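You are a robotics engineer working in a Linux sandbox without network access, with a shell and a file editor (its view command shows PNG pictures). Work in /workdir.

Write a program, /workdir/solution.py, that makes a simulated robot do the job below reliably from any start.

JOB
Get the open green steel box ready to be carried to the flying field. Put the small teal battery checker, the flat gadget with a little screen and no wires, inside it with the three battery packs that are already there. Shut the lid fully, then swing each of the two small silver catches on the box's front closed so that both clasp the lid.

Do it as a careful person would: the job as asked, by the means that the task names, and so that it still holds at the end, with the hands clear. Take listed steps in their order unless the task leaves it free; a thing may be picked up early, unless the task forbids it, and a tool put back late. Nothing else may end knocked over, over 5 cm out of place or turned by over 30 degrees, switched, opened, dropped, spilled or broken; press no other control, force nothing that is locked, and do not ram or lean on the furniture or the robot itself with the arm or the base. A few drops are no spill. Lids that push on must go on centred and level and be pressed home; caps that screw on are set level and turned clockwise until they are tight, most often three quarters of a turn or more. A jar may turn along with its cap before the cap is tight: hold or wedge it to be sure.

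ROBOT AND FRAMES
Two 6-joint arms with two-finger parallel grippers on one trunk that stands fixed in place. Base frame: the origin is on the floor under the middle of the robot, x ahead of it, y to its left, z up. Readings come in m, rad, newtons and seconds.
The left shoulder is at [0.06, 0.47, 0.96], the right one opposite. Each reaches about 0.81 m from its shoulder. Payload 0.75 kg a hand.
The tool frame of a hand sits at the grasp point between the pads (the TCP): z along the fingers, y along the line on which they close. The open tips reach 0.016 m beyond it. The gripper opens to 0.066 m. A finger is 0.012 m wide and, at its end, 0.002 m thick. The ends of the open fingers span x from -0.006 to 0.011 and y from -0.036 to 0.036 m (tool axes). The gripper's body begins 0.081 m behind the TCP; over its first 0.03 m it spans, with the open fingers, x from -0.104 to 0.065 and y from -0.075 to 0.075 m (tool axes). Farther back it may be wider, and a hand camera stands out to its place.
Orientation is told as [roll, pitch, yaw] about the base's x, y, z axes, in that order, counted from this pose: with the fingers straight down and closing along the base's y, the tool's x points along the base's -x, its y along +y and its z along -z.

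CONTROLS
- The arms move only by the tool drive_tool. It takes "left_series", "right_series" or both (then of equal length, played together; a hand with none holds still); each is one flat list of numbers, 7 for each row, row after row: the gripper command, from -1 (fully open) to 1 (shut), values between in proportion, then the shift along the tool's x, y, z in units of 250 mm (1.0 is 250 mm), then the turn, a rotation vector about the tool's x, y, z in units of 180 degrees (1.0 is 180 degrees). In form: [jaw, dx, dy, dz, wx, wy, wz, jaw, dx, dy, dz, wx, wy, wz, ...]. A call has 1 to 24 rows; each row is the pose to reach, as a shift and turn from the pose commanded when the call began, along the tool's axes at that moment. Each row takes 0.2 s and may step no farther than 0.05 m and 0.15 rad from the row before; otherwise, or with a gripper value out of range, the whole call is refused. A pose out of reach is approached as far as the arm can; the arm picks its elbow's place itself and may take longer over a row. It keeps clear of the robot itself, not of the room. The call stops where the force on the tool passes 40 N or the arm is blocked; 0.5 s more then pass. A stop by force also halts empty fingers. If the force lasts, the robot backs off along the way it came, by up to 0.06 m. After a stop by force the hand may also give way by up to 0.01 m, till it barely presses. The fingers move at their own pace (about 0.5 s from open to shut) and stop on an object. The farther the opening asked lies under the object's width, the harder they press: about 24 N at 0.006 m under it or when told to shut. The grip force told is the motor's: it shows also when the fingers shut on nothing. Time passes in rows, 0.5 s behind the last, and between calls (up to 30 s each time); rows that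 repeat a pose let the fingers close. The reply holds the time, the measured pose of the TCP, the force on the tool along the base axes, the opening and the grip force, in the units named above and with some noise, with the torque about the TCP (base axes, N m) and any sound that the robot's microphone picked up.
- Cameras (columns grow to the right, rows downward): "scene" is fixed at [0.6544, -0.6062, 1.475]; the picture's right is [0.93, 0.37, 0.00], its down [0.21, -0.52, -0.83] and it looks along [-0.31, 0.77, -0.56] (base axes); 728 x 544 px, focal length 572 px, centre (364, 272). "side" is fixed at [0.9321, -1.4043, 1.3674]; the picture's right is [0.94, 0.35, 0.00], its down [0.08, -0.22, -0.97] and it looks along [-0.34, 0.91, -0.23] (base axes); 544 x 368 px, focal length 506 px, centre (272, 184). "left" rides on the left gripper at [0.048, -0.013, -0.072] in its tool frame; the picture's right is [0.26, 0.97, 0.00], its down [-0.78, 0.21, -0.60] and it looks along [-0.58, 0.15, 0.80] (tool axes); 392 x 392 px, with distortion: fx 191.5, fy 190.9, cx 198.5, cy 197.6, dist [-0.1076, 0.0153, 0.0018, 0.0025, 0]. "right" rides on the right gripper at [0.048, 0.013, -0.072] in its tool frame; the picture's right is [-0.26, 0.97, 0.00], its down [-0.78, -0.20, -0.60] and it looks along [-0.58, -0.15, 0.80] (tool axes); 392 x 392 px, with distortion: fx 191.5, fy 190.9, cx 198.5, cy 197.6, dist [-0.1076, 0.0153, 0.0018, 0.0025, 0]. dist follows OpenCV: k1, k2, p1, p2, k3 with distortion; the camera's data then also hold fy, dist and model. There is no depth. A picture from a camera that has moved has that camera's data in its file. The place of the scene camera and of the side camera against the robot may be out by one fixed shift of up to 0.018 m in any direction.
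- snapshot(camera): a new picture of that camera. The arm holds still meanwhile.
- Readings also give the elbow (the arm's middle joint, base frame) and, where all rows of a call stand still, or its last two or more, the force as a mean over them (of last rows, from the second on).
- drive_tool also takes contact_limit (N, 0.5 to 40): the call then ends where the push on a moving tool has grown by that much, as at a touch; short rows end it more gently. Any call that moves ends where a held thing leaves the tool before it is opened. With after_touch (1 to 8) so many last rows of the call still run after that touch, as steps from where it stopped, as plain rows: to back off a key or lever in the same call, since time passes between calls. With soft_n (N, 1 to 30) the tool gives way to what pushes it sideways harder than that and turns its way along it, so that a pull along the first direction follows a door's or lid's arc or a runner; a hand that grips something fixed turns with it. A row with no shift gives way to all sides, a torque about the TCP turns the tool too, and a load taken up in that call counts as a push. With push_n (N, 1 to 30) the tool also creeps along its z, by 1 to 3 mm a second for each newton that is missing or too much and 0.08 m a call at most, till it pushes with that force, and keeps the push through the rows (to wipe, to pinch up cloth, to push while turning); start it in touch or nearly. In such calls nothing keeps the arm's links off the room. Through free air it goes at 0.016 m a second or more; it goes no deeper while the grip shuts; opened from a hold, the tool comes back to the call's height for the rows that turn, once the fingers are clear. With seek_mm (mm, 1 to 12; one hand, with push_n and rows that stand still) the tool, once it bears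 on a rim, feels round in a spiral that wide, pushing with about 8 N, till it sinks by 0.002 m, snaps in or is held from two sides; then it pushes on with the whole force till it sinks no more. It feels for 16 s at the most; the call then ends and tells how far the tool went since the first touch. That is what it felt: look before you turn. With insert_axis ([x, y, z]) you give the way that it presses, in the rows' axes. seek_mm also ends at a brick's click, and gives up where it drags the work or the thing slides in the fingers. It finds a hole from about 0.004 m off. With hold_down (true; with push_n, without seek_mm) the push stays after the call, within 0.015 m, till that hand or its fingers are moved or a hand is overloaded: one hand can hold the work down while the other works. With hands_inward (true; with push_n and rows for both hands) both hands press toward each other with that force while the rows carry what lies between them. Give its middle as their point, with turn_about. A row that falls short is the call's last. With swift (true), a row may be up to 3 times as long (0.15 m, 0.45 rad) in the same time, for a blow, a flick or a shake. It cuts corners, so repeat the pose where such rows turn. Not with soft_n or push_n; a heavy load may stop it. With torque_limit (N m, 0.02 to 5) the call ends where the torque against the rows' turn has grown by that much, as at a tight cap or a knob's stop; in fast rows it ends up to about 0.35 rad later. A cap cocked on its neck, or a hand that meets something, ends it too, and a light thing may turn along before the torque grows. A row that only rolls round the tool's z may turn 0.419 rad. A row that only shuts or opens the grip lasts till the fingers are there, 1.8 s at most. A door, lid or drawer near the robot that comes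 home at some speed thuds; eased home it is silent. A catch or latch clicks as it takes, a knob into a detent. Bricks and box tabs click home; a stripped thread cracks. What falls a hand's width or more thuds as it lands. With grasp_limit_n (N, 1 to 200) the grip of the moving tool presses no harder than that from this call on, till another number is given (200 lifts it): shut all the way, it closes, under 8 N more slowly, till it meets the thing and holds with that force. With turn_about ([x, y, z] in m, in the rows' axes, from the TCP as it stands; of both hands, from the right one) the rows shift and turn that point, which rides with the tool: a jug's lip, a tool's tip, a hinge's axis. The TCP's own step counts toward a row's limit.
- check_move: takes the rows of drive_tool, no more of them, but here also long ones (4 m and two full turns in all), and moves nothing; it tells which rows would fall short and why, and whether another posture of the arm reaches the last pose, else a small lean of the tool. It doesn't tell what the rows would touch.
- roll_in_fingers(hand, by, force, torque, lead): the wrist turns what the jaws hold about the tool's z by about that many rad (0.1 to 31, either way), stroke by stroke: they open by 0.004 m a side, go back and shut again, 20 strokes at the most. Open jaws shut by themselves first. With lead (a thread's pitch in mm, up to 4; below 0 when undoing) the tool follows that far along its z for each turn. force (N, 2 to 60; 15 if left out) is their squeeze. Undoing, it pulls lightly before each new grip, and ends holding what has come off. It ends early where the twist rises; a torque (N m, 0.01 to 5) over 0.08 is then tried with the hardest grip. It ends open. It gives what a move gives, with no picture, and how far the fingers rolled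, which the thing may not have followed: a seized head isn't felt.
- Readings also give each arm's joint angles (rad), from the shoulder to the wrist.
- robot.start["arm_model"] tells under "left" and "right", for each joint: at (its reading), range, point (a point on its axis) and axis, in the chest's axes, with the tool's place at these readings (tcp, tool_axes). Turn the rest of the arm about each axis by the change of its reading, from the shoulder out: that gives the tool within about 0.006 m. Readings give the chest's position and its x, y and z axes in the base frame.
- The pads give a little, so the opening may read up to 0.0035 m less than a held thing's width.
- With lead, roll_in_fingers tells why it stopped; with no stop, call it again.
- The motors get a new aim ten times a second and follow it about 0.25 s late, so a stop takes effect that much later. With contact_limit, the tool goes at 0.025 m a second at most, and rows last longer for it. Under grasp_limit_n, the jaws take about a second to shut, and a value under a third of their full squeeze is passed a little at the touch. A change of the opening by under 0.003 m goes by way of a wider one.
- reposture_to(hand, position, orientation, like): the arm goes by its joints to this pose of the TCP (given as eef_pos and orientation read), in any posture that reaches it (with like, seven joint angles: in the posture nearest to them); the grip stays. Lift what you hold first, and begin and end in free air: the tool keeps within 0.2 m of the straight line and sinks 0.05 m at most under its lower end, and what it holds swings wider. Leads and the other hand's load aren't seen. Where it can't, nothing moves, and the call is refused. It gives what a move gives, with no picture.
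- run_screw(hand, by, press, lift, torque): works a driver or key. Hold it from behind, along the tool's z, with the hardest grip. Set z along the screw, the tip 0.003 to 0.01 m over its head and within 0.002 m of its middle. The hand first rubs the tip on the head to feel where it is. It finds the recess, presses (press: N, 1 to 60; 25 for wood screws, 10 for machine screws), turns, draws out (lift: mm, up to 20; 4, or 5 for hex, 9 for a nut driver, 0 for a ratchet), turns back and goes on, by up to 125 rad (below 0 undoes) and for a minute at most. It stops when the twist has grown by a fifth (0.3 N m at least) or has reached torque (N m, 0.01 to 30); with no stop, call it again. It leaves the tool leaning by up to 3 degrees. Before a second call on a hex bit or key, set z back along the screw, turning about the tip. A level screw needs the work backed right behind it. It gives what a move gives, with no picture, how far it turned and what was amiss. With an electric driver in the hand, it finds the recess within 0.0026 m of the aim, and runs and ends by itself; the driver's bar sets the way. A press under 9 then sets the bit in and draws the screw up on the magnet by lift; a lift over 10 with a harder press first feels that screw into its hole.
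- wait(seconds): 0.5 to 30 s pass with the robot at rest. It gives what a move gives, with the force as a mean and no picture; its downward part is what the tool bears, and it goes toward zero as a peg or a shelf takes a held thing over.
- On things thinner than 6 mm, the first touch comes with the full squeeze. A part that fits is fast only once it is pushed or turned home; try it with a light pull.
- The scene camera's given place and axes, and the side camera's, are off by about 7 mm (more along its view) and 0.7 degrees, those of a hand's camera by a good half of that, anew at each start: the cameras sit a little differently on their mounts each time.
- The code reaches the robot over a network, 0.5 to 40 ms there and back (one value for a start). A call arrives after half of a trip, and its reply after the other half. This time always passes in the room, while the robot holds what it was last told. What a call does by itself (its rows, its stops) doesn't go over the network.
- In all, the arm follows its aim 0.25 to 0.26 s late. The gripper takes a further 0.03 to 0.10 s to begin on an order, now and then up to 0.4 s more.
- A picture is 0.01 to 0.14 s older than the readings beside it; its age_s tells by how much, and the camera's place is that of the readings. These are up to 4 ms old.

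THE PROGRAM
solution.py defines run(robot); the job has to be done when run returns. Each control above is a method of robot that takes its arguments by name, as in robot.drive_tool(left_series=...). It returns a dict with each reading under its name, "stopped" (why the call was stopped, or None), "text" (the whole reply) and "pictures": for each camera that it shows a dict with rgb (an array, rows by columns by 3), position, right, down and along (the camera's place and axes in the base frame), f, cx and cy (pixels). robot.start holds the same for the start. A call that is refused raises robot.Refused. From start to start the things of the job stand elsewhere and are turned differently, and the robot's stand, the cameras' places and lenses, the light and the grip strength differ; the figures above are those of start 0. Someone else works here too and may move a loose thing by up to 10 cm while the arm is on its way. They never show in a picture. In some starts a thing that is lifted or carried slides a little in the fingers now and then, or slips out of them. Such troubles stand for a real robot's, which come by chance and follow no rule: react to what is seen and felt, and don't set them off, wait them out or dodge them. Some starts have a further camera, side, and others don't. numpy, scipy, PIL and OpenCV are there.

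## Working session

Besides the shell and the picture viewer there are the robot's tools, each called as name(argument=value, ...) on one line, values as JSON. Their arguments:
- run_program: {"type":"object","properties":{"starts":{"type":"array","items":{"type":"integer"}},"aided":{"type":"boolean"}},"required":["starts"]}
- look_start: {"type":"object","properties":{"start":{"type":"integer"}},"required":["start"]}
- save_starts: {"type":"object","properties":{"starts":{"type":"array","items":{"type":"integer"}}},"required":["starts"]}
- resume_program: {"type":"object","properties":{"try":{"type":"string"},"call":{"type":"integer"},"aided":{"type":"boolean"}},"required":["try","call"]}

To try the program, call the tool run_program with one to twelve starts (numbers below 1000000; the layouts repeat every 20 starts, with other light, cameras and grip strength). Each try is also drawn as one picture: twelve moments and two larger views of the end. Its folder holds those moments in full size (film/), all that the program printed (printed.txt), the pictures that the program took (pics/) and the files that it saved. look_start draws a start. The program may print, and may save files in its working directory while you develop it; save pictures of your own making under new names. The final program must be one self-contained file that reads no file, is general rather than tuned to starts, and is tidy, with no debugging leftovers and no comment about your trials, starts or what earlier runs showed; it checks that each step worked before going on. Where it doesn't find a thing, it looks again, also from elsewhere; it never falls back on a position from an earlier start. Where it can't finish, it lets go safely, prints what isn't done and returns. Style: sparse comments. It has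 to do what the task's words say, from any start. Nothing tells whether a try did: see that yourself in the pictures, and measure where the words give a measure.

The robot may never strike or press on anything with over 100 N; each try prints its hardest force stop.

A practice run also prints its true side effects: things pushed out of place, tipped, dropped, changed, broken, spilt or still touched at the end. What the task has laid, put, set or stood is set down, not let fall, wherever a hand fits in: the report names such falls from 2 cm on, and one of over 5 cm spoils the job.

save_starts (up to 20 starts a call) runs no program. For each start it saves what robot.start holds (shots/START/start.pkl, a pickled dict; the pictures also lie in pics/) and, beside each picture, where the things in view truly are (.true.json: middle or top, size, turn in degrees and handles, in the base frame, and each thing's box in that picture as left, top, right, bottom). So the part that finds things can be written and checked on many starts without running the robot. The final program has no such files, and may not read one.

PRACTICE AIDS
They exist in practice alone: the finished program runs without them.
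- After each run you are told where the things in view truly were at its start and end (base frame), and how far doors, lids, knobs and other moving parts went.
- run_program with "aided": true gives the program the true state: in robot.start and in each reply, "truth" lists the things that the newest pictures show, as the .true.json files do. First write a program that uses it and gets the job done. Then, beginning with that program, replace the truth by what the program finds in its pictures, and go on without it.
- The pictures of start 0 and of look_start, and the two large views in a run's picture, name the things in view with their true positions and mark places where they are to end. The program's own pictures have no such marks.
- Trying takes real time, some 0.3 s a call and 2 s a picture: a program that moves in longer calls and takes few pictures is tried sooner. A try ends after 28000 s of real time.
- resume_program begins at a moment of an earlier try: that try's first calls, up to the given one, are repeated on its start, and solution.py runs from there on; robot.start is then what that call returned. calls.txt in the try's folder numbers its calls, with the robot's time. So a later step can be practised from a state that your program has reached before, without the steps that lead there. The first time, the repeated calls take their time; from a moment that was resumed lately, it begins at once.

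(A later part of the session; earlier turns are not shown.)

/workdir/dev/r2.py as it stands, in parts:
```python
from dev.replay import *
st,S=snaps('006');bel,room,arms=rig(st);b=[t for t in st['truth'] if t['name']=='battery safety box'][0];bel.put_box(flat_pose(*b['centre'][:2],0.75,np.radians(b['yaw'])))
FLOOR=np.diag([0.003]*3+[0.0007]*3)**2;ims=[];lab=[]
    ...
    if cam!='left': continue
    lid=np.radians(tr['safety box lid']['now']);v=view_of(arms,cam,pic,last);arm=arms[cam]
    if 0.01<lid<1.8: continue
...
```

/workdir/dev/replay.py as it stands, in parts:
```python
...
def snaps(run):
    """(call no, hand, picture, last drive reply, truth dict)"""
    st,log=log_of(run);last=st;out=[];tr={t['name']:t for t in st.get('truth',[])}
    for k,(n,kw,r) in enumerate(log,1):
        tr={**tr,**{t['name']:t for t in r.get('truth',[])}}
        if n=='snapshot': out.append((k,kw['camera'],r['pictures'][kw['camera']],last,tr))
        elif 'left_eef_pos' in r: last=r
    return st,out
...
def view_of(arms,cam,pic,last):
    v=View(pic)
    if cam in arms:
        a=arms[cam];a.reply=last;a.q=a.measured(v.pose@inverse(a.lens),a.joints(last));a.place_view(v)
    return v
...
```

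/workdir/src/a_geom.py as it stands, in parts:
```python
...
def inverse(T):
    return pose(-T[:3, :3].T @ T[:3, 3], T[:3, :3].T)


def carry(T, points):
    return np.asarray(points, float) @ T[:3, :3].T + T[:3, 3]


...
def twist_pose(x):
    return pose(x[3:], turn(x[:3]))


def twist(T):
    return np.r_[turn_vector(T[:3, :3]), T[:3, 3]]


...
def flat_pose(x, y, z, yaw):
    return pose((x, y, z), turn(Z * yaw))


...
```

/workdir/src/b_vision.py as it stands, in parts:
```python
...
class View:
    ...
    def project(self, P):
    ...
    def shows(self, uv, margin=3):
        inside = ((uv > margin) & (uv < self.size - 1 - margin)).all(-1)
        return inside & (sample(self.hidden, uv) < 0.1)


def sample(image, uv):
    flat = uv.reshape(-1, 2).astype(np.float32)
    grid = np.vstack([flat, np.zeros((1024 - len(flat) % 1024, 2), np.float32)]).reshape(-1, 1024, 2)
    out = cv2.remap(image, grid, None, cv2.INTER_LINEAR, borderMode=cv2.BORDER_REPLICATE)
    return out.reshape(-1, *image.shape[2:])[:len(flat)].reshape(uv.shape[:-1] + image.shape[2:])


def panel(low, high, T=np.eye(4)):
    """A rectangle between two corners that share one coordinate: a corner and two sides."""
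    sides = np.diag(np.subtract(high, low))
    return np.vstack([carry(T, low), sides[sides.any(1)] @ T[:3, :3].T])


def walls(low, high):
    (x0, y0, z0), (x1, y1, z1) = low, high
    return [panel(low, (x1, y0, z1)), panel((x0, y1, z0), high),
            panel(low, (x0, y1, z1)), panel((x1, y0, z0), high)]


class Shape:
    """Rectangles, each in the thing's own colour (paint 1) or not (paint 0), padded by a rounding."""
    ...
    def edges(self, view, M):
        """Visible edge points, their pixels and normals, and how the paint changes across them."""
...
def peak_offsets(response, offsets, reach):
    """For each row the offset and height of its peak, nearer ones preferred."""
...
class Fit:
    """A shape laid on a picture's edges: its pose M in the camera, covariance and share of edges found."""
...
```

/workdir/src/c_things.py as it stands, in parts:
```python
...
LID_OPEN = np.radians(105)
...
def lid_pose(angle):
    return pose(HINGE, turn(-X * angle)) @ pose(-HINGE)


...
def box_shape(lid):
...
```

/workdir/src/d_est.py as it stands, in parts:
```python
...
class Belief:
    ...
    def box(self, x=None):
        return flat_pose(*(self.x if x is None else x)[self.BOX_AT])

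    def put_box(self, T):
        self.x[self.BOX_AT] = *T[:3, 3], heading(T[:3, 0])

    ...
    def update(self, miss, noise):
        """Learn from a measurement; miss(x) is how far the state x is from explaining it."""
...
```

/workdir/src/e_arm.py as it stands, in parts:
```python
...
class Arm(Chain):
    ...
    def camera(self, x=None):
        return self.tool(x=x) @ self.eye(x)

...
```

View /workdir/v/s.png

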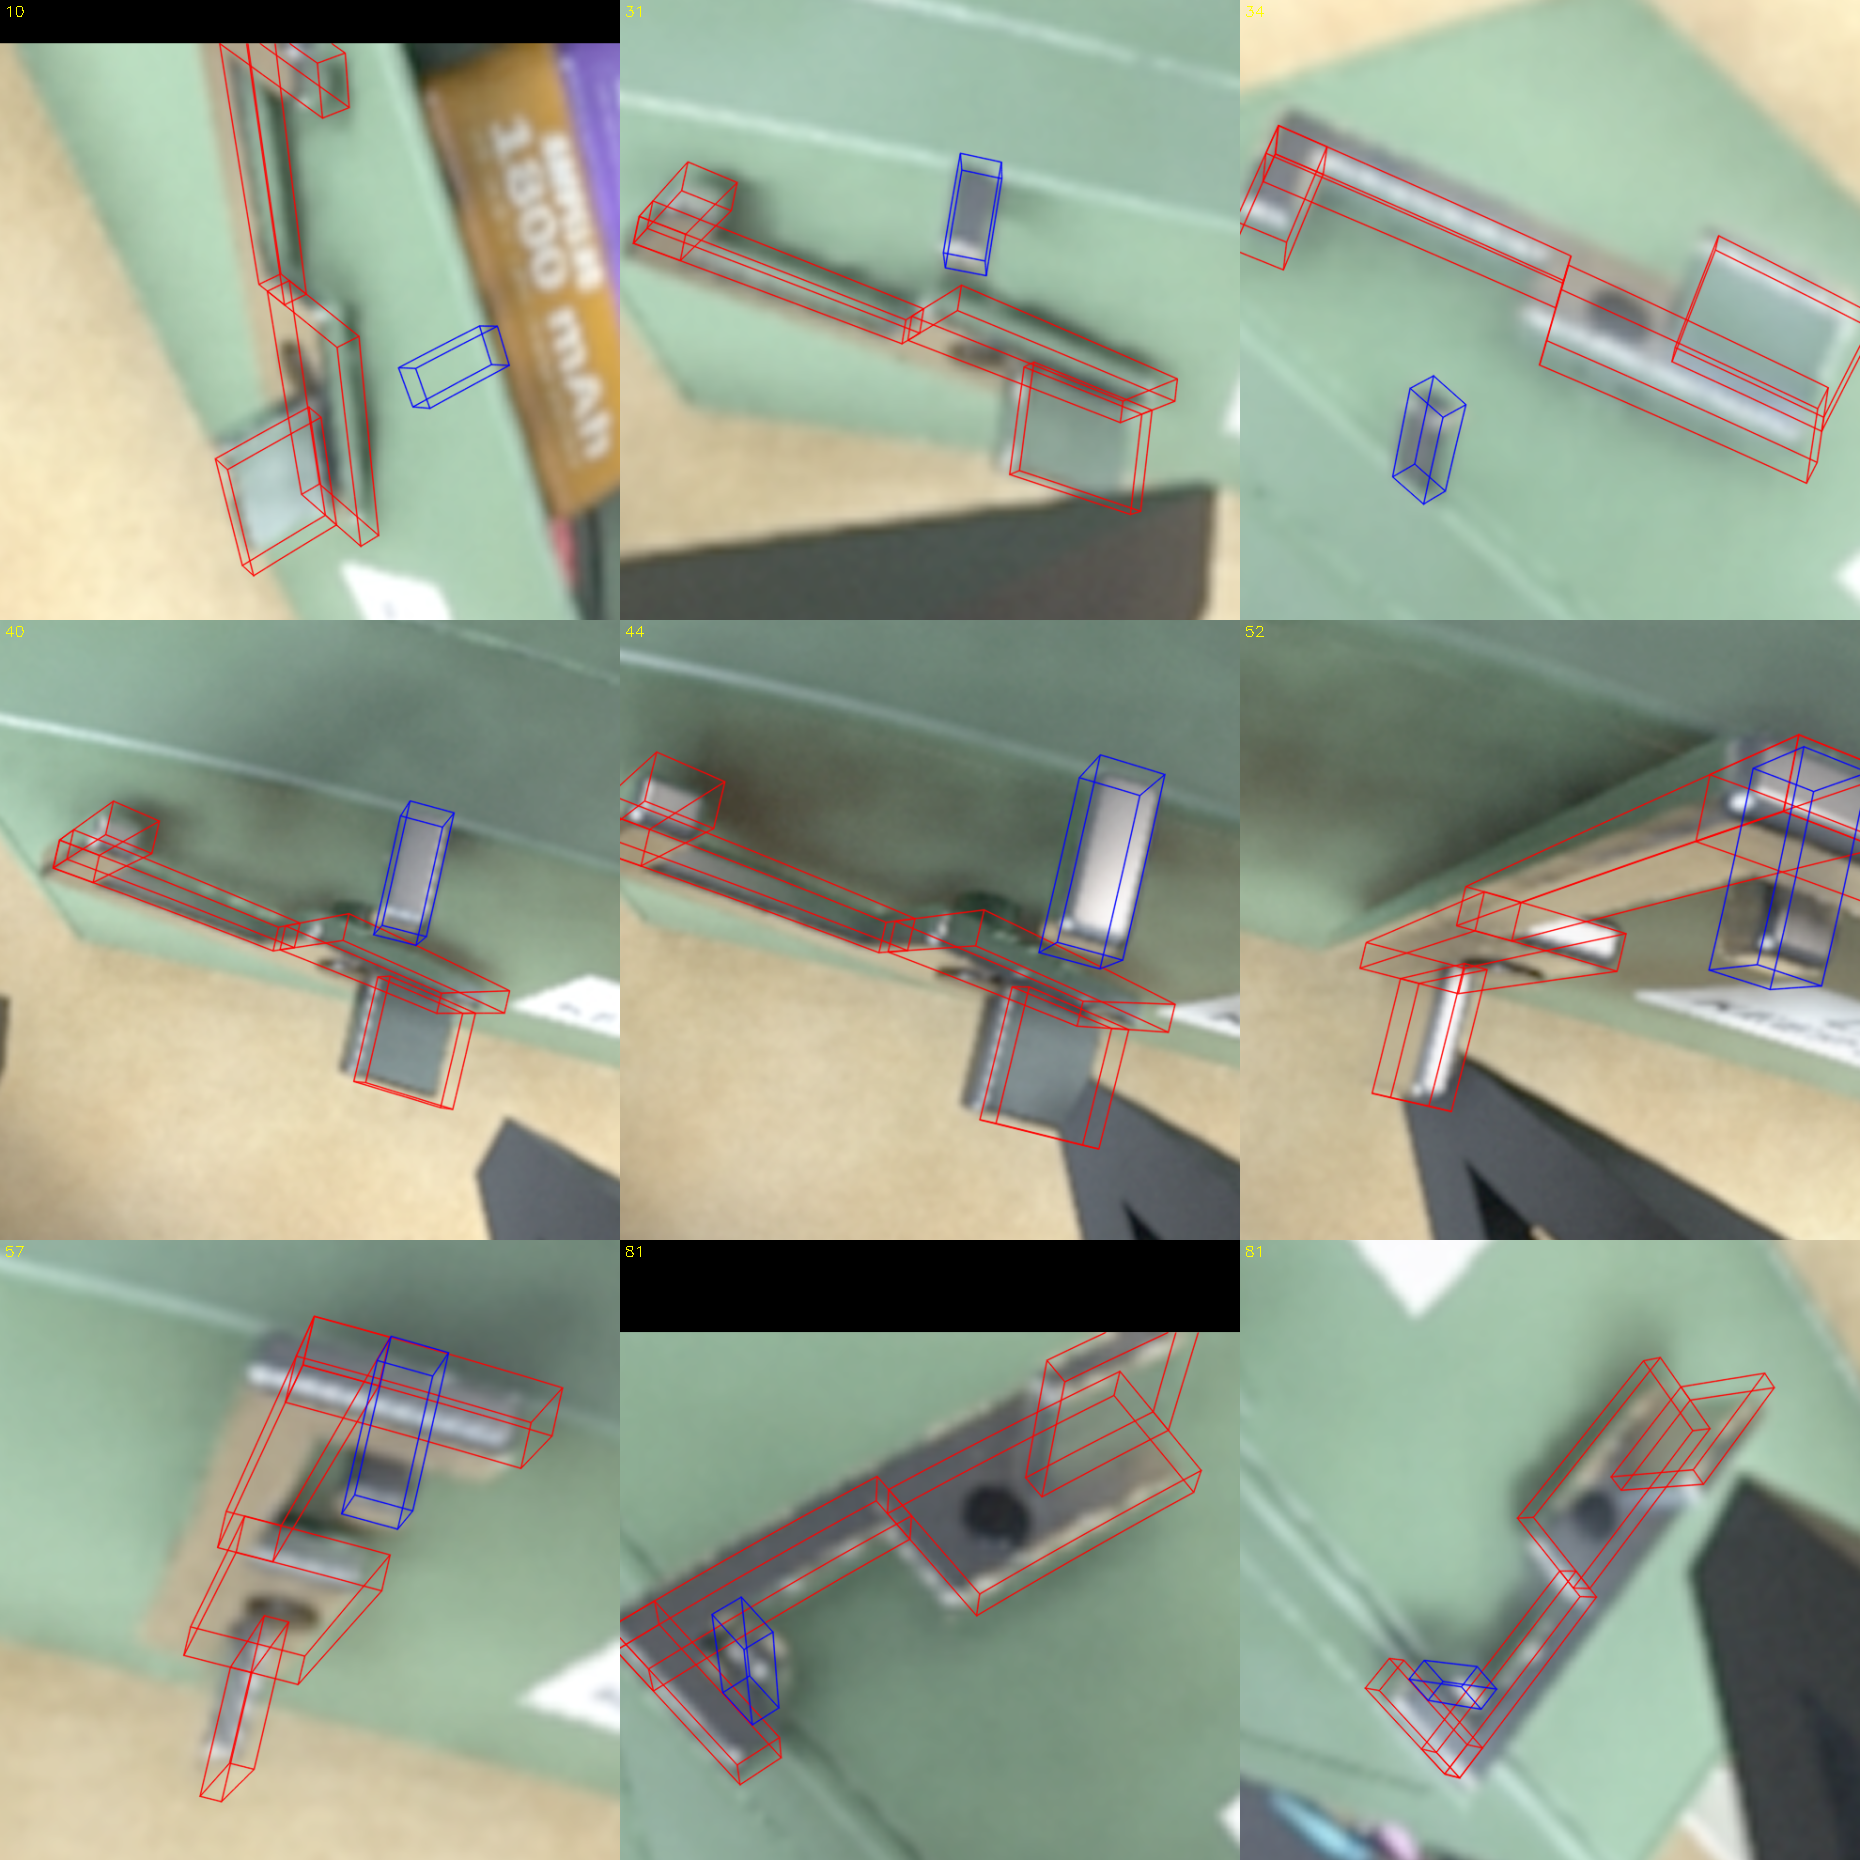

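```bash
cd /workdir; cat > dev/r3.py <<'E'
from dev.replay import *
D=dict(x=150,y=90,z=109,lx=49,l0=37,l1=73.5,Lx=151,Lf=91.5,Lb=90,z0=110.5,z1=113.5,tx=35.5,tf=112.5,t0=111.5,t1=114,open=105)
def shape(d,lid):
    d={k:v/1000 for k,v in d.items()};L=lid_pose(lid and np.radians(d['open']*1000));x,y,z=d['x'],d['y'],d['z']
    p=walls((-x,-y,0),(x,y,z))+[panel((-x,-y,.003),(x,y,.003))]
    for lo,hi in(((-d['Lx'],-d['Lf'],d['z0']),(d['Lx'],d['Lb'],d['z1'])),((-d['tx'],-d['tf'],d['t0']),(d['tx'],-0.09,d['t1']))):
        p+=[panel(lo,(hi[0],hi[1],lo[2]),L),panel((lo[0],lo[1],hi[2]),hi,L)]+[np.vstack([carry(L,w[0]),w[1:]@L[:3,:3].T]) for w in walls(lo,hi)]
    return Shape('green',p,[panel((-d['lx'],-y-3e-4,d['l0']),(d['lx'],-y-3e-4,d['l1']))])
V=[]
for run,keep in(('005',(3,5,7,10,12,14,28)),('006',(4,7,10,29,31,34,38,40,57,81))):
    st,S=snaps(run);bel,room,arms=rig(st);b=[t for t in st['truth'] if t['name']=='battery safety box'][0];bel.put_box(flat_pose(*b['centre'][:2],0.75,np.radians(b['yaw'])))
    for k,cam,pic,last,tr in S:
        if k not in keep: continue
        lid=np.radians(tr['safety box lid']['now']);lid=0 if lid<.1 else LID_OPEN;v=view_of(arms,cam,pic,last);arm=arms[cam]
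        f=Fit(v,box_shape(lid),inverse(v.pose)@bel.box(),np.diag([0.08]*3+[0.03]*3)**2,0.1)
        bel.update(lambda x:twist(inverse(f.M)@inverse(arm.camera(x))@bel.box(x)),f.cov+np.diag([0.003]*3+[0.0007]*3)**2)
        V.append([v,lid,f.M,(run,k)])
from scipy.optimize import least_squares
keys=list(D)
for it in range(4):
    # associate
    A=[]
    for e in V:
        v,lid,M,tag=e;sh=shape(D,lid);P,uv,n,ch=sh.edges(v,M);k=v.shows(uv,5)&(ch!=0);P,uv,n,ch=P[k],uv[k],n[k],ch[k]
        off=np.arange(-5,5.01,.5);pr=uv[:,None]+n[:,None]*off[None,:,None];col,tone=sample(v.green,pr),sample(v.tone,pr)
        step=np.maximum((col[:,8:]-col[:,:-8])*ch[:,None],0);sl=np.linalg.norm(tone[:,5:-3]-tone[:,3:-5],axis=2)
        fo,h=peak_offsets(sl*np.minimum(step*3,1)/.12,off[4:-4],3);g=h>1.5
        P,T,n=P[g],(uv+n*fo[:,None])[g],n[g]
        # derivative of each point by each dimension through the panel it lies on
        def local(sh,P):
            c=sh.panels[:,0];u=sh.panels[:,1];w=sh.panels[:,2];d=P[:,None]-c
            a=np.clip((d*u).sum(2)/(u*u).sum(1),0,1);b=np.clip((d*w).sum(2)/(w*w).sum(1),0,1)
            e=np.linalg.norm(d-a[...,None]*u-b[...,None]*w,axis=2)+1e-3*np.minimum(np.minimum(a,1-a),np.minimum(b,1-b));i=e.argmin(1);r=np.arange(len(P));return i,a[r,i],b[r,i]
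        i,a,b=local(sh,P);J=[]
        for key in keys:
            s2=shape({**D,key:D[key]+.01},lid).panels[i];J.append((s2[:,0]+a[:,None]*s2[:,1]+b[:,None]*s2[:,2]-P)/.01)
        A.append((P,T,n,np.array(J)))
    W=np.array([20 if k in('x','y') else 0.5 for k in keys])
    def res(x,split=False):
        out=[x[:len(keys)]*W]
        for j,((v,lid,M,_),(P,T,n,J)) in enumerate(zip(V,A)):
            Q=P+np.tensordot(x[:len(keys)],J,1);out.append(((v.project(carry(M@twist_pose(x[len(keys)+6*j:][:6]/1000),Q))-T)*n).sum(1))
        return out if split else np.concatenate(out)
    x=least_squares(res,np.zeros(len(keys)+6*len(V)),loss='soft_l1',f_scale=0.3,max_nfev=12).x
    for k,key in enumerate(keys): D[key]+=x[k]
    for j,e in enumerate(V): e[2]=e[2]@twist_pose(x[len(keys)+6*j:][:6]/1000)
    print({k:round(float(v),1) for k,v in D.items()},[round(float(np.median(np.abs(r))),2) for r in res(x,1)[1:]])
E
python3 -m dev.r3
```

```text
{'x': 149.9, 'y': 90.4, 'z': 108.9, 'lx': 48.8, 'l0': 38.3, 'l1': 74.3, 'Lx': 151.2, 'Lf': 91.4, 'Lb': 88.9, 'z0': 110.6, 'z1': 115.9, 'tx': 35.4, 'tf': 111.8, 't0': 114.1, 't1': 115.0, 'open': 105.0} [0.29, 0.42, 0.31, 0.32, 0.38, 0.29, 0.44, 0.25, 0.33, 0.32, 0.74, 0.64, 0.73, 0.41, 0.6, 0.46, 0.9]
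{'x': 149.8, 'y': 90.5, 'z': 108.9, 'lx': 48.9, 'l0': 38.4, 'l1': 74.5, 'Lx': 151.1, 'Lf': 91.3, 'Lb': 88.8, 'z0': 110.3, 'z1': 116.2, 'tx': 35.4, 'tf': 111.5, 't0': 114.0, 't1': 114.0, 'open': 104.9} [0.25, 0.29, 0.26, 0.28, 0.34, 0.25, 0.36, 0.23, 0.29, 0.33, 0.34, 0.32, 0.4, 0.26, 0.34, 0.26, 0.24]
{'x': 149.8, 'y': 90.6, 'z': 108.9, 'lx': 48.9, 'l0': 38.4, 'l1': 74.5, 'Lx': 151.1, 'Lf': 91.3, 'Lb': 88.8, 'z0': 110.3, 'z1': 116.1, 'tx': 35.3, 'tf': 111.3, 't0': 113.4, 't1': 113.6, 'open': 104.9} [0.27, 0.3, 0.28, 0.29, 0.34, 0.27, 0.36, 0.23, 0.32, 0.28, 0.33, 0.28, 0.43, 0.21, 0.25, 0.27, 0.26]
{'x': 149.7, 'y': 90.6, 'z': 108.7, 'lx': 48.8, 'l0': 38.3, 'l1': 74.4, 'Lx': 151.0, 'Lf': 91.0, 'Lb': 88.9, 'z0': 110.4, 'z1': 116.0, 'tx': 35.2, 'tf': 110.7, 't0': 113.0, 't1': 113.1, 'open': 104.8} [0.25, 0.3, 0.3, 0.31, 0.31, 0.27, 0.34, 0.23, 0.31, 0.27, 0.33, 0.29, 0.41, 0.24, 0.25, 0.28, 0.27]
```

```bash
cd /workdir; ls; ls src dev runs; wc -l src/*.py; cat build.sh; cat src/a_geom.py
```

```text
build.sh
camvar.py
dev
pics
runs
shots
solution.py
src
start0
summ.py
v
dev:
base.py
cur.py
e1.py
e2.py
e3.py
e4.py
f1.py
f2.py
f3.py
f4.py
fake.py
hook.py
kin.py
lib.py
p1.py
r1.py
r2.py
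r3.py
replay.py
sheet.py
t1.py
t10.py
t11.py
t2.py
t3.py
t4.py
t5.py
t6.py
t7.py
t8.py
t9.py
vis.py
zoom.py

runs:
002_start0
003_start0
004_start0
004_start8
005_start0
006_start0

src:
a_geom.py
b_vision.py
c_things.py
c_zhand.py
d_est.py
d_zroom.py
e_arm.py
f_plans.py
  148 src/a_geom.py
  203 src/b_vision.py
   86 src/c_things.py
   58 src/c_zhand.py
   50 src/d_est.py
   44 src/d_zroom.py
  218 src/e_arm.py
   31 src/f_plans.py
  838 total
#!/bin/bash
# build.sh [extra files]: sources, then extras
cat src/*.py "$@" > solution.py; python3 -c "import ast;ast.parse(open('solution.py').read())"
"""Put the battery checker into the steel box, shut the lid and close both catches."""
import itertools

import cv2
import numpy as np
from scipy.spatial.distance import cdist

X, Y, Z = np.eye(3)
HANDS = ("left", "right")
BENCH = 0.75  # usual bench height, the first guess for the searches


class Trouble(Exception):
    """A step that cannot be finished."""


# ---------------------------------------------------------------- geometry

def unit(v):
    return np.asarray(v, float) / np.linalg.norm(v)


def turn(w):
    return cv2.Rodrigues(np.asarray(w, float))[0]


def turn_vector(R):
    w = np.array([R[2, 1] - R[1, 2], R[0, 2] - R[2, 0], R[1, 0] - R[0, 1]]) / 2
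    s, c = np.linalg.norm(w), (np.trace(R) - 1) / 2
    if s < 1e-6:
        return w if c > 0 else cv2.Rodrigues(R)[0].ravel()
    return w * np.arctan2(s, c) / s


def pose(p=(0, 0, 0), R=np.eye(3)):
    T = np.eye(4)
    T[:3, :3], T[:3, 3] = R, p
    return T


def inverse(T):
    return pose(-T[:3, :3].T @ T[:3, 3], T[:3, :3].T)


def carry(T, points):
    return np.asarray(points, float) @ T[:3, :3].T + T[:3, 3]


def shifted(T, d):
    return pose(T[:3, 3] + d, T[:3, :3])


def twist_pose(x):
    return pose(x[3:], turn(x[:3]))


def twist(T):
    return np.r_[turn_vector(T[:3, :3]), T[:3, 3]]


def axes(z, x):
    z = unit(z)
    x = unit(np.asarray(x, float) - z * np.dot(x, z))
    return np.column_stack([x, np.cross(z, x), z])


def flat_pose(x, y, z, yaw):
    return pose((x, y, z), turn(Z * yaw))


def heading(v):
    return np.arctan2(v[1], v[0])


def wrap(a):
    return (a + np.pi) % (2 * np.pi) - np.pi


def line(A, B, step=0.03, angle=0.1):
    """Poses from A (left out) to B, evenly spaced."""
    d = twist(inverse(A) @ B)
    n = int(np.ceil(max(np.linalg.norm(d[3:]) / step, np.linalg.norm(d[:3]) / angle, 1)))
    return [A @ twist_pose(d * (k + 1) / n) for k in range(n)]


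def jacobian(f, n, h=1e-5):
    f0 = f(np.zeros(n))
    return np.stack([(f(e * h) - f0) / h for e in np.eye(n)], -1)


# -------------------------------------------------------------- kinematics

UPPER, FORE, HAND, CROOK = 0.3059, 0.3, 0.1997, 0.196
LOW = np.array([-2.9, -1.7, 0.42, -2.8, -1.7, -2.9])
HIGH = np.array([2.9, 1.17, 2.9, 2.8, 2.1, 2.9])


class Chain:
    """One arm: waist, shoulder, elbow and a roll-pitch-roll wrist."""

    def __init__(self, start, hand):
        model = start["arm_model"][hand]
        self.hand = hand
        self.shoulder = np.add(start["chest position"], model["point"][1])
        s = np.sign(model["axis"][0][2])
        self.signs = np.array([s, 1, 1, s, 1, s])

    def joints(self, reply):
        return np.delete(reply[self.hand + "_joint angles"], 2) * self.signs

    def reading(self, reply):
        roll, pitch, yaw = reply[self.hand + "_orientation"]
        R = turn(Z * yaw) @ turn(Y * pitch) @ turn(X * roll) @ np.diag([-1.0, 1, -1])
        return pose(reply[self.hand + "_eef_pos"], R)

    def elbow(self, q):
        lean = q[1] + CROOK
        return self.shoulder + turn(Z * q[0]) @ [np.sin(lean), 0, np.cos(lean)] * UPPER

    def forward(self, q):
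        F = turn(Z * q[0]) @ turn(Y * (q[1] + q[2]))
        R = F @ turn(Z * q[3]) @ turn(Y * q[4]) @ turn(Z * q[5])
        return pose(self.elbow(q) + F[:, 2] * FORE + R[:, 2] * HAND, R)

    def solve(self, T, near=None):
        """Joint angles for a tool pose, or None beyond reach."""
        w = T[:3, 3] - T[:3, 2] * HAND - self.shoulder
        d = np.linalg.norm(w)
        if not 0.1 < d < UPPER + FORE:
            return None
        waist = heading(w)
        lift = np.arccos(w[2] / d) - np.arccos((UPPER**2 + d * d - FORE**2) / (2 * UPPER * d)) - CROOK
        bend = np.pi + CROOK - np.arccos((UPPER**2 + FORE**2 - d * d) / (2 * UPPER * FORE))
        M = (turn(Z * waist) @ turn(Y * (lift + bend))).T @ T[:3, :3]
        both = [np.array([waist, lift, bend, np.arctan2(s * M[1, 2], s * M[0, 2]),
                          s * np.arccos(np.clip(M[2, 2], -1, 1)), np.arctan2(s * M[2, 1], -s * M[2, 0])])
                for s in (1, -1)]
        return both[0] if near is None else min(both, key=lambda q: np.abs(wrap(q - near)).sum())

    @staticmethod
    def load(q):
        """Gravity's moment on shoulder and elbow, about 1 at full stretch."""
        out = q[1] + q[2]
        hand = HAND * (np.sin(out) * np.cos(q[4]) + np.cos(out) * np.cos(q[3]) * np.sin(q[4]))
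        outer = 1.5 * FORE * np.sin(out) + 0.5 * hand
        return np.array([0, 2.2 * UPPER * np.sin(q[1] + CROOK) + outer, outer, 0, 0, 0])
```

```bash
cd /workdir; cat src/b_vision.py; cat src/c_things.py; cat src/c_zhand.py
```

```text
# ------------------------------------------------------------------ vision

class View:
    """A picture with its camera."""

    def __init__(self, picture):
        self.rgb = np.asarray(picture["rgb"], np.float32)[:, :, :3]
        self.size = np.array(self.rgb.shape[1::-1])
        u, _, vt = np.linalg.svd(np.column_stack([picture["right"], picture["down"], picture["along"]]))
        self.pose = pose(picture["position"], u @ vt)
        self.f = np.array([picture["f"], picture.get("fy", picture["f"])])
        self.centre = np.array([picture["cx"], picture["cy"]]) - 0.5
        self.dist = np.asarray(picture.get("dist", np.zeros(5)), float)
        self.hidden = np.zeros(self.rgb.shape[:2], np.float32)
        smooth = cv2.GaussianBlur(self.rgb, (0, 0), 0.8)
        self.tone = np.sqrt(smooth + 4)
        r, g, b = np.log(smooth + 6).transpose(2, 0, 1)
        self.green = np.clip((np.minimum(g - r, g - b) + 0.06) / 0.18, 0, 1)
        self.teal = np.clip((np.minimum(g, b) - r - 0.08) / 0.3, 0, 1)
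        self.surely_teal = (self.teal > 0.45) & (b - g < 0.42 * (g - r)) & (g - b < 0.06 * (g - r)) & (g > 3.5)

    def project(self, P):
        depth = np.maximum(P[..., 2], 1e-3)
        x, y = P[..., 0] / depth, P[..., 1] / depth
        k1, k2, p1, p2, k3 = self.dist
        r2 = np.minimum(x * x + y * y, 4)
        gain = 1 + r2 * (k1 + r2 * (k2 + r2 * k3))
        u = x * gain + 2 * p1 * x * y + p2 * (r2 + 2 * x * x)
        v = y * gain + 2 * p2 * x * y + p1 * (r2 + 2 * y * y)
        return np.stack([u, v], -1) * self.f + self.centre

    def on_plane(self, uv, height):
        """Where the rays of pixels meet a level plane."""
        K = np.array([[self.f[0], 0, self.centre[0]], [0, self.f[1], self.centre[1]], [0, 0, 1]])
        xy = cv2.undistortPoints(np.asarray(uv, float).reshape(-1, 1, 2), K, self.dist).reshape(-1, 2)
        rays = np.column_stack([xy, np.ones(len(xy))]) @ self.pose[:3, :3].T
        eye = self.pose[:3, 3]
        return eye + rays * ((height - eye[2]) / np.minimum(rays[:, 2], -1e-3))[:, None]

    def shows(self, uv, margin=3):
        inside = ((uv > margin) & (uv < self.size - 1 - margin)).all(-1)
        return inside & (sample(self.hidden, uv) < 0.1)


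def sample(image, uv):
    flat = uv.reshape(-1, 2).astype(np.float32)
    grid = np.vstack([flat, np.zeros((1024 - len(flat) % 1024, 2), np.float32)]).reshape(-1, 1024, 2)
    out = cv2.remap(image, grid, None, cv2.INTER_LINEAR, borderMode=cv2.BORDER_REPLICATE)
    return out.reshape(-1, *image.shape[2:])[:len(flat)].reshape(uv.shape[:-1] + image.shape[2:])


def panel(low, high, T=np.eye(4)):
    """A rectangle between two corners that share one coordinate: a corner and two sides."""
    sides = np.diag(np.subtract(high, low))
    return np.vstack([carry(T, low), sides[sides.any(1)] @ T[:3, :3].T])


def walls(low, high):
    (x0, y0, z0), (x1, y1, z1) = low, high
    return [panel(low, (x1, y0, z1)), panel((x0, y1, z0), high),
            panel(low, (x0, y1, z1)), panel((x1, y0, z0), high)]


class Shape:
    """Rectangles, each in the thing's own colour (paint 1) or not (paint 0), padded by a rounding."""

    def __init__(self, colour, painted, bare, rounding=0.0):
        self.colour, self.rounding = colour, rounding
        self.panels = np.array(painted + bare)
        self.paint = np.r_[np.ones(len(painted)), np.zeros(len(bare) + 1)]

    def cast(self, eye, points):
        corner, rays = self.panels[:, 0], points - eye
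        normal = np.cross(self.panels[:, 1], self.panels[:, 2])
        t = ((corner - eye) * normal).sum(1) / (rays @ normal.T + 1e-15)
        hit = t > 0
        for side in (self.panels[:, 1], self.panels[:, 2]):
            side = side / (side**2).sum(1)[:, None]
            along = ((eye - corner) * side).sum(1) + t * (rays @ side.T)
            hit &= (along >= 0) & (along <= 1)
        t = np.where(hit, t, np.inf)
        return np.where(hit.any(1), t.argmin(1), -1), t.min(1)

    def edges(self, view, M):
        """Visible edge points, their pixels and normals, and how the paint changes across them."""
        eye = inverse(M)[:3, 3]
        sides = {tuple(np.round(2 * p + d, 4)): (p, d) for a, u, w in self.panels
                 for p, d in ((a, u), (a, w), (a + u, w), (a + w, u))}
        P, D = [], []
        for p, d in sides.values():
            n = int(np.clip(np.linalg.norm(d) * view.f[0] / np.linalg.norm(p + d / 2 - eye) / 3, 2, 70))
            P.append(p + d * ((np.arange(n) + 0.5) / n)[:, None])
            D.append(np.tile(unit(d), (n, 1)))
        P, D = np.vstack(P), np.vstack(D)
        far = np.linalg.norm(P - eye, axis=1)
        across = np.cross(P - eye, D)
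        broadside = np.linalg.norm(across, axis=1) / far
        across *= (1.5 / view.f[0] / (broadside + 1e-9))[:, None]
        before, after = self.cast(eye, P - across)[0], self.cast(eye, P + across)[0]
        keep = ((1 - self.cast(eye, P)[1]) * far < 0.002) & (before != after) & (broadside > 0.15)
        change = self.paint[after] - self.paint[before]
        keep &= (carry(M, P)[:, 2] > 0.02) & ((change != 0) | (self.rounding == 0))
        P, D, across, change = P[keep], D[keep], across[keep], change[keep]
        P = P - across * (change * self.rounding / np.linalg.norm(across, axis=1))[:, None]
        uv = view.project(carry(M, P))
        normal = (view.project(carry(M, P + D * 1e-3)) - uv)[:, ::-1] * [-1, 1]
        normal /= np.linalg.norm(normal, axis=1)[:, None] + 1e-12
        normal *= np.sign(((view.project(carry(M, P + across)) - uv) * normal).sum(1))[:, None]
        return P, uv, normal, change


def peak_offsets(response, offsets, reach):
    """For each row the offset and height of its peak, nearer ones preferred."""
    best = (response * np.exp(-0.5 * (offsets / reach)**2)).argmax(1)
    rows, k = np.arange(len(best)), np.clip(best, 1, len(offsets) - 2)
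    a, b, c = response[rows, k - 1], response[rows, k], response[rows, k + 1]
    fine = np.clip(0.5 * (a - c) / np.minimum(a - 2 * b + c, -1e-6), -1, 1)
    return offsets[k] + fine * (offsets[1] - offsets[0]), b * (best == k)


def best_aim(view, shape, M, span):
    """The turn of the camera, within span, that lays the shape's outline best on its colour."""
    P, uv, normal, change = shape.edges(view, M)
    keep = (change != 0) & (np.abs(uv - view.size / 2) < view.size / 2 + 30).all(1)
    colour = cv2.GaussianBlur(getattr(view, shape.colour), (0, 0), 2)
    pan = np.linspace(-span, span, 2 * int(span * view.f[0] / 3.5) + 3)
    turns = np.array([turn(w) for w in itertools.product(pan, pan, np.linspace(-0.7, 0.7, 5) * span)])
    uv = view.project(carry(M, P[keep]) @ turns.transpose(0, 2, 1))
    step = sample(colour, uv + 4 * normal[keep]) - sample(colour, uv - 4 * normal[keep])
    return pose(R=turns[(step * change[keep] * view.shows(uv)).sum(1).argmax()]) @ M


class Fit:
    """A shape laid on a picture's edges: its pose M in the camera, covariance and share of edges found."""

    def __init__(self, view, shape, M, prior, span=0.0, reaches=(10, 8, 6, 5, 4, 3, 3, 2.5, 2.5)):
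        expected, weight = M, np.linalg.inv(prior)
        self.M, self.cov, self.share, self.count = M, prior, 0.0, 0
        if span:
            M = best_aim(view, shape, M, span)
        for reach in reaches:
            P, uv, normal, change = shape.edges(view, M)
            keep = view.shows(uv, 4) & ((change != 0) | (reach < 4))
            if keep.sum() < 12:
                return
            P, uv, normal, change = P[keep], uv[keep], normal[keep], change[keep]
            offsets = np.arange(-reach - 2, reach + 2.01, 0.5)
            probes = uv[:, None] + normal[:, None] * offsets[None, :, None]
            colour, tone = sample(getattr(view, shape.colour), probes), sample(view.tone, probes)
            step = np.maximum((colour[:, 8:] - colour[:, :-8]) * change[:, None], 0)
            slope = np.linalg.norm(tone[:, 5:-3] - tone[:, 3:-5], axis=2)
            if reach >= 4:
                response = step * np.sqrt(np.minimum(slope, 1.5)) / 0.2
            else:
                response = slope * np.where(change[:, None] != 0, np.minimum(step * 3, 1), 0.6) / 0.12
            found, height = peak_offsets(response * view.shows(probes[:, 4:-4], 0), offsets[4:-4], reach)
            trust = np.clip(height - 0.5, 0, 1) * np.where(change != 0, 1, 0.4)
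            target = uv + normal * found[:, None]

            def miss(x):
                return ((view.project(carry(M @ twist_pose(x), P)) - target) * normal).sum(1)

            for _ in range(3):
                r, J = miss(np.zeros(6)), jacobian(miss, 6)
                w = trust / (1 + (3 * r / reach)**2)**2 / (reach / 2)**2
                H = J.T @ (J * w[:, None]) + weight
                M = M @ twist_pose(-np.linalg.solve(H, J.T @ (w * r) + weight @ twist(inverse(expected) @ M)))
        self.pixels, self.good = uv, (np.abs(r) < 1.5) & (trust > 0.2)
        self.M, self.cov = M, np.linalg.inv(H)
        self.count = int((self.good & (change != 0)).sum())
        self.share = self.count / max((change != 0).sum(), 1)


def climb(score, guess, steps):
    """The best score near a guess, and where it is."""
    guess = np.array(guess, float)
    best = score(guess)
    for size in (1, 0.5, 0.25, 0.125):
        for _ in range(12):
            near = [guess + s * size * e for e in np.diag(steps) for s in (1, -1)]
            scores = [score(n) for n in near]
            if max(scores) <= best:
                break
            best, guess = max(scores), near[int(np.argmax(scores))]
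    return best, guess


def patches(mask, least):
    """Convex outlines of a mask's patches, largest first."""
    outlines = cv2.findContours(mask.astype(np.uint8), cv2.RETR_EXTERNAL, cv2.CHAIN_APPROX_SIMPLE)[0]
    outlines = sorted((c for c in outlines if cv2.contourArea(c) >= least), key=cv2.contourArea, reverse=True)
    return [cv2.convexHull(c)[:, 0].astype(np.float32) for c in outlines]


def middle(outline):
    m = cv2.moments(outline)
    return m["m10"] / m["m00"], m["m01"] / m["m00"]


def corners(low, high):
    return np.array(list(itertools.product(*zip(low, high))))


# ------------------------------------------------------------------ things
# Box frame: origin under its middle, x to the right along its front, y toward the hinge.
# Checker frame: origin in the middle of its body, x along its length, z through its screen.

BOX = np.array([0.15, 0.09, 0.109])
HINGE = np.array([0, 0.092, 0.111])
LID_OPEN = np.radians(105)
TAB = np.array([0, -0.1125, 0.112])
CATCH = np.array([0.09, -0.097, 0.076])
CATCH_OPEN = np.radians(60)
CHECKER = np.array([0.033, 0.022, 0.0075])


def lid_pose(angle):
    return pose(HINGE, turn(-X * angle)) @ pose(-HINGE)


def catch_pose(side, angle):
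    """A catch's frame: origin on its pivot, z along its hook. Side is -1 for the left one, else 1."""
    return pose(CATCH * [side, 1, 1], turn(Y * side * angle))


def box_shape(lid):
    x, y, z = BOX
    L = lid_pose(lid)
    painted = walls((-x, -y, 0), BOX) + [
        panel((-x, -y, 0.003), (x, y, 0.003)),
        panel((-0.152, -0.092, 0.112), (0.152, 0.09, 0.112), L),
        panel((-0.0355, TAB[1], 0.114), (0.0355, -0.088, 0.114), L)]
    label = panel((-0.049, -y - 3e-4, 0.037), (0.049, -y - 3e-4, 0.0735))
    return Shape("green", painted, [label])


def checker_shape(rounding=0.003):
    core = CHECKER - rounding
    flip = [1, 1, -1]
    return Shape("teal", walls(-core, core) + [panel(-core, core * flip), panel(-core * flip, core)], [], rounding)


def spot_box(view, lid):
    """Flat poses at which the box covers most green and least else in a view, best first."""
    mask = cv2.morphologyEx(np.uint8(view.green * (1 - view.hidden) > 0.7), cv2.MORPH_OPEN, np.ones((5, 5)))
    found = patches(cv2.morphologyEx(mask, cv2.MORPH_CLOSE, np.ones((11, 11))), 600)
    if not found:
        return []
    gain = cv2.resize((view.green - 0.35) * (1 - view.hidden), None, fx=0.25, fy=0.25, interpolation=cv2.INTER_AREA)
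    parts = corners(BOX * [-1, -1, 0], BOX), carry(lid_pose(lid), corners(BOX * [-1, -1, 1], BOX))
    to_camera = inverse(view.pose)

    def score(g):
        cover = np.zeros(gain.shape, np.uint8)
        M = to_camera @ flat_pose(g[0], g[1], BENCH, g[2])
        for part in parts:
            uv = np.clip((view.project(carry(M, part)) + 0.5) / 4 - 0.5, -2000, 2000)
            cv2.fillConvexPoly(cover, cv2.convexHull((uv * 16).astype(np.int32)), 1, shift=4)
        return float(gain[cover > 0].sum())

    x, y, _ = view.on_plane(middle(found[0]), BENCH + 0.1)[0]
    near = np.linspace(-0.15, 0.15, 7)
    guesses = sorted(itertools.product(x + near, y + near, np.arange(18) * np.pi / 9), key=score)[-4:]
    results = sorted((climb(score, g, (0.025, 0.025, 0.17)) for g in guesses), key=lambda item: -item[0])
    return [flat_pose(g[0], g[1], BENCH, g[2]) for _, g in results]


def spot_checkers(view, ground):
    """Teal patches as (how well the checker's outline matches, from 0 to 1; its flat pose), best first."""
    mask = cv2.morphologyEx(np.uint8(view.surely_teal & (view.hidden < 0.5)), cv2.MORPH_CLOSE, np.ones((5, 5)))
    to_camera, body, height = inverse(view.pose), corners(0.001 - CHECKER, CHECKER - 0.001), ground + CHECKER[2]
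    results = []
    for outline in patches(mask, 30)[:12]:
        x, y, _ = view.on_plane(middle(outline), height)[0]
        if np.hypot(x, y) > 1.3:
            continue

        def overlap(g):
            uv = view.project(carry(to_camera @ flat_pose(g[0], g[1], height, g[2]), body))
            model = cv2.convexHull(uv.astype(np.float32))
            both = cv2.intersectConvexConvex(outline, model)[0]
            return both / (cv2.contourArea(outline) + cv2.contourArea(model) - both)

        guess = max(((x, y, yaw) for yaw in np.arange(8) * np.pi / 8), key=overlap)
        match, g = climb(overlap, guess, (0.004, 0.004, 0.2))
        results.append((match, flat_pose(g[0], g[1], height, g[2])))
    return sorted(results, key=lambda item: -item[0])


# ---------------------------------------------------------------- the hand

FULL_OPEN = 0.066
# Cross-sections of a finger in the tool frame: z, x from and to, y from and to (outward from its pad).
FINGER = np.array([[0.0165, -0.002, 0.0082, 0, 0.0004], [-0.033, -0.021, 0.0165, 0.0056, 0.0278],
                   [-0.042, -0.0245, 0.024, 0.007, 0.028], [-0.051, -0.028, 0.025, 0.0076, 0.028],
                   [-0.08, -0.022, 0.02, 0.0076, 0.03]])
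FINGERTIP = np.array([0.003, 0, 0.0165])


def fingers(width, count=13, back=-0.08):
    """Corners of cross-sections from the tip back, by finger, section and corner."""
    z = np.linspace(FINGER[0, 0], back, count)
    x0, x1, y0, y1 = (np.interp(-z, -FINGER[:, 0], column) for column in FINGER.T[1:])
    one = np.array([[x, y + width / 2, z] for x in (x0, x1) for y in (y0, y1)]).transpose(2, 0, 1)
    return np.array([one, one * [1, -1, 1]])


def finger_mask(view, M, width):
    """The pixels that a hand at M in the camera's frame covers."""
    mask = np.zeros(view.hidden.shape, np.uint8)
    for finger in view.project(carry(M, fingers(width))):
        for k in range(len(finger) - 1):
            cv2.fillConvexPoly(mask, cv2.convexHull(finger[k:k + 2].reshape(-1, 2).astype(np.int32)), 1)
    return cv2.dilate(mask, np.ones((5, 5))).astype(np.float32)


def finger_shift(views, M, width):
    """How far the fingers' outline in a hand's pictures lies from where M puts it, in the tool frame."""
    sections = fingers(width, 25, -0.02)
    ends = np.linspace(sections[:, 0, 0], sections[:, 0, 3], 6, axis=1)
    edges = [*sections[:, :, 0], *sections[:, :, 3], *ends]
    points = np.vstack(edges)
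    along = np.vstack([np.gradient(views[0].project(carry(M, edge)), axis=0) for edge in edges])
    across = 0.8 * along[:, ::-1] * [-1, 1] / np.linalg.norm(along, axis=1)[:, None]
    shift = np.zeros(3)
    for reach, count in ((0.012, 25), (0.0015, 13)):
        trials = shift + np.array(list(itertools.product(np.linspace(-reach, reach, count), repeat=3)))
        uv = views[0].project(carry(M, points + trials[:, None]))
        contrast = sum(np.linalg.norm(sample(v.tone, uv + across) - sample(v.tone, uv - across), axis=-1)**0.5
                       for v in views)
        shift = trials[contrast.sum(1).argmax()]
    return shift


def rim(low, high, T=np.eye(4)):
    """Points along the edges of a block."""
    ticks = [np.linspace(a, b, int((b - a) / 0.014) + 2) for a, b in zip(low, high)]
    points = np.array(list(itertools.product(*ticks)))
    return carry(T, points[(np.isclose(points, low) | np.isclose(points, high)).sum(1) >= 2])


GRIPPER = np.vstack([rim((-0.032, -0.075, -0.115), (0.022, 0.075, -0.078)),
                     rim((-0.036, -0.025, -0.2), (0.028, 0.025, -0.125)),
                     rim((0.046, -0.021, -0.092), (0.065, 0.021, -0.073)),
                     rim((-0.023, -0.022, -0.016), (0.023, 0.022, 0.016), pose((-0.081, 0, -0.116), turn(Y * 0.43)))])
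```

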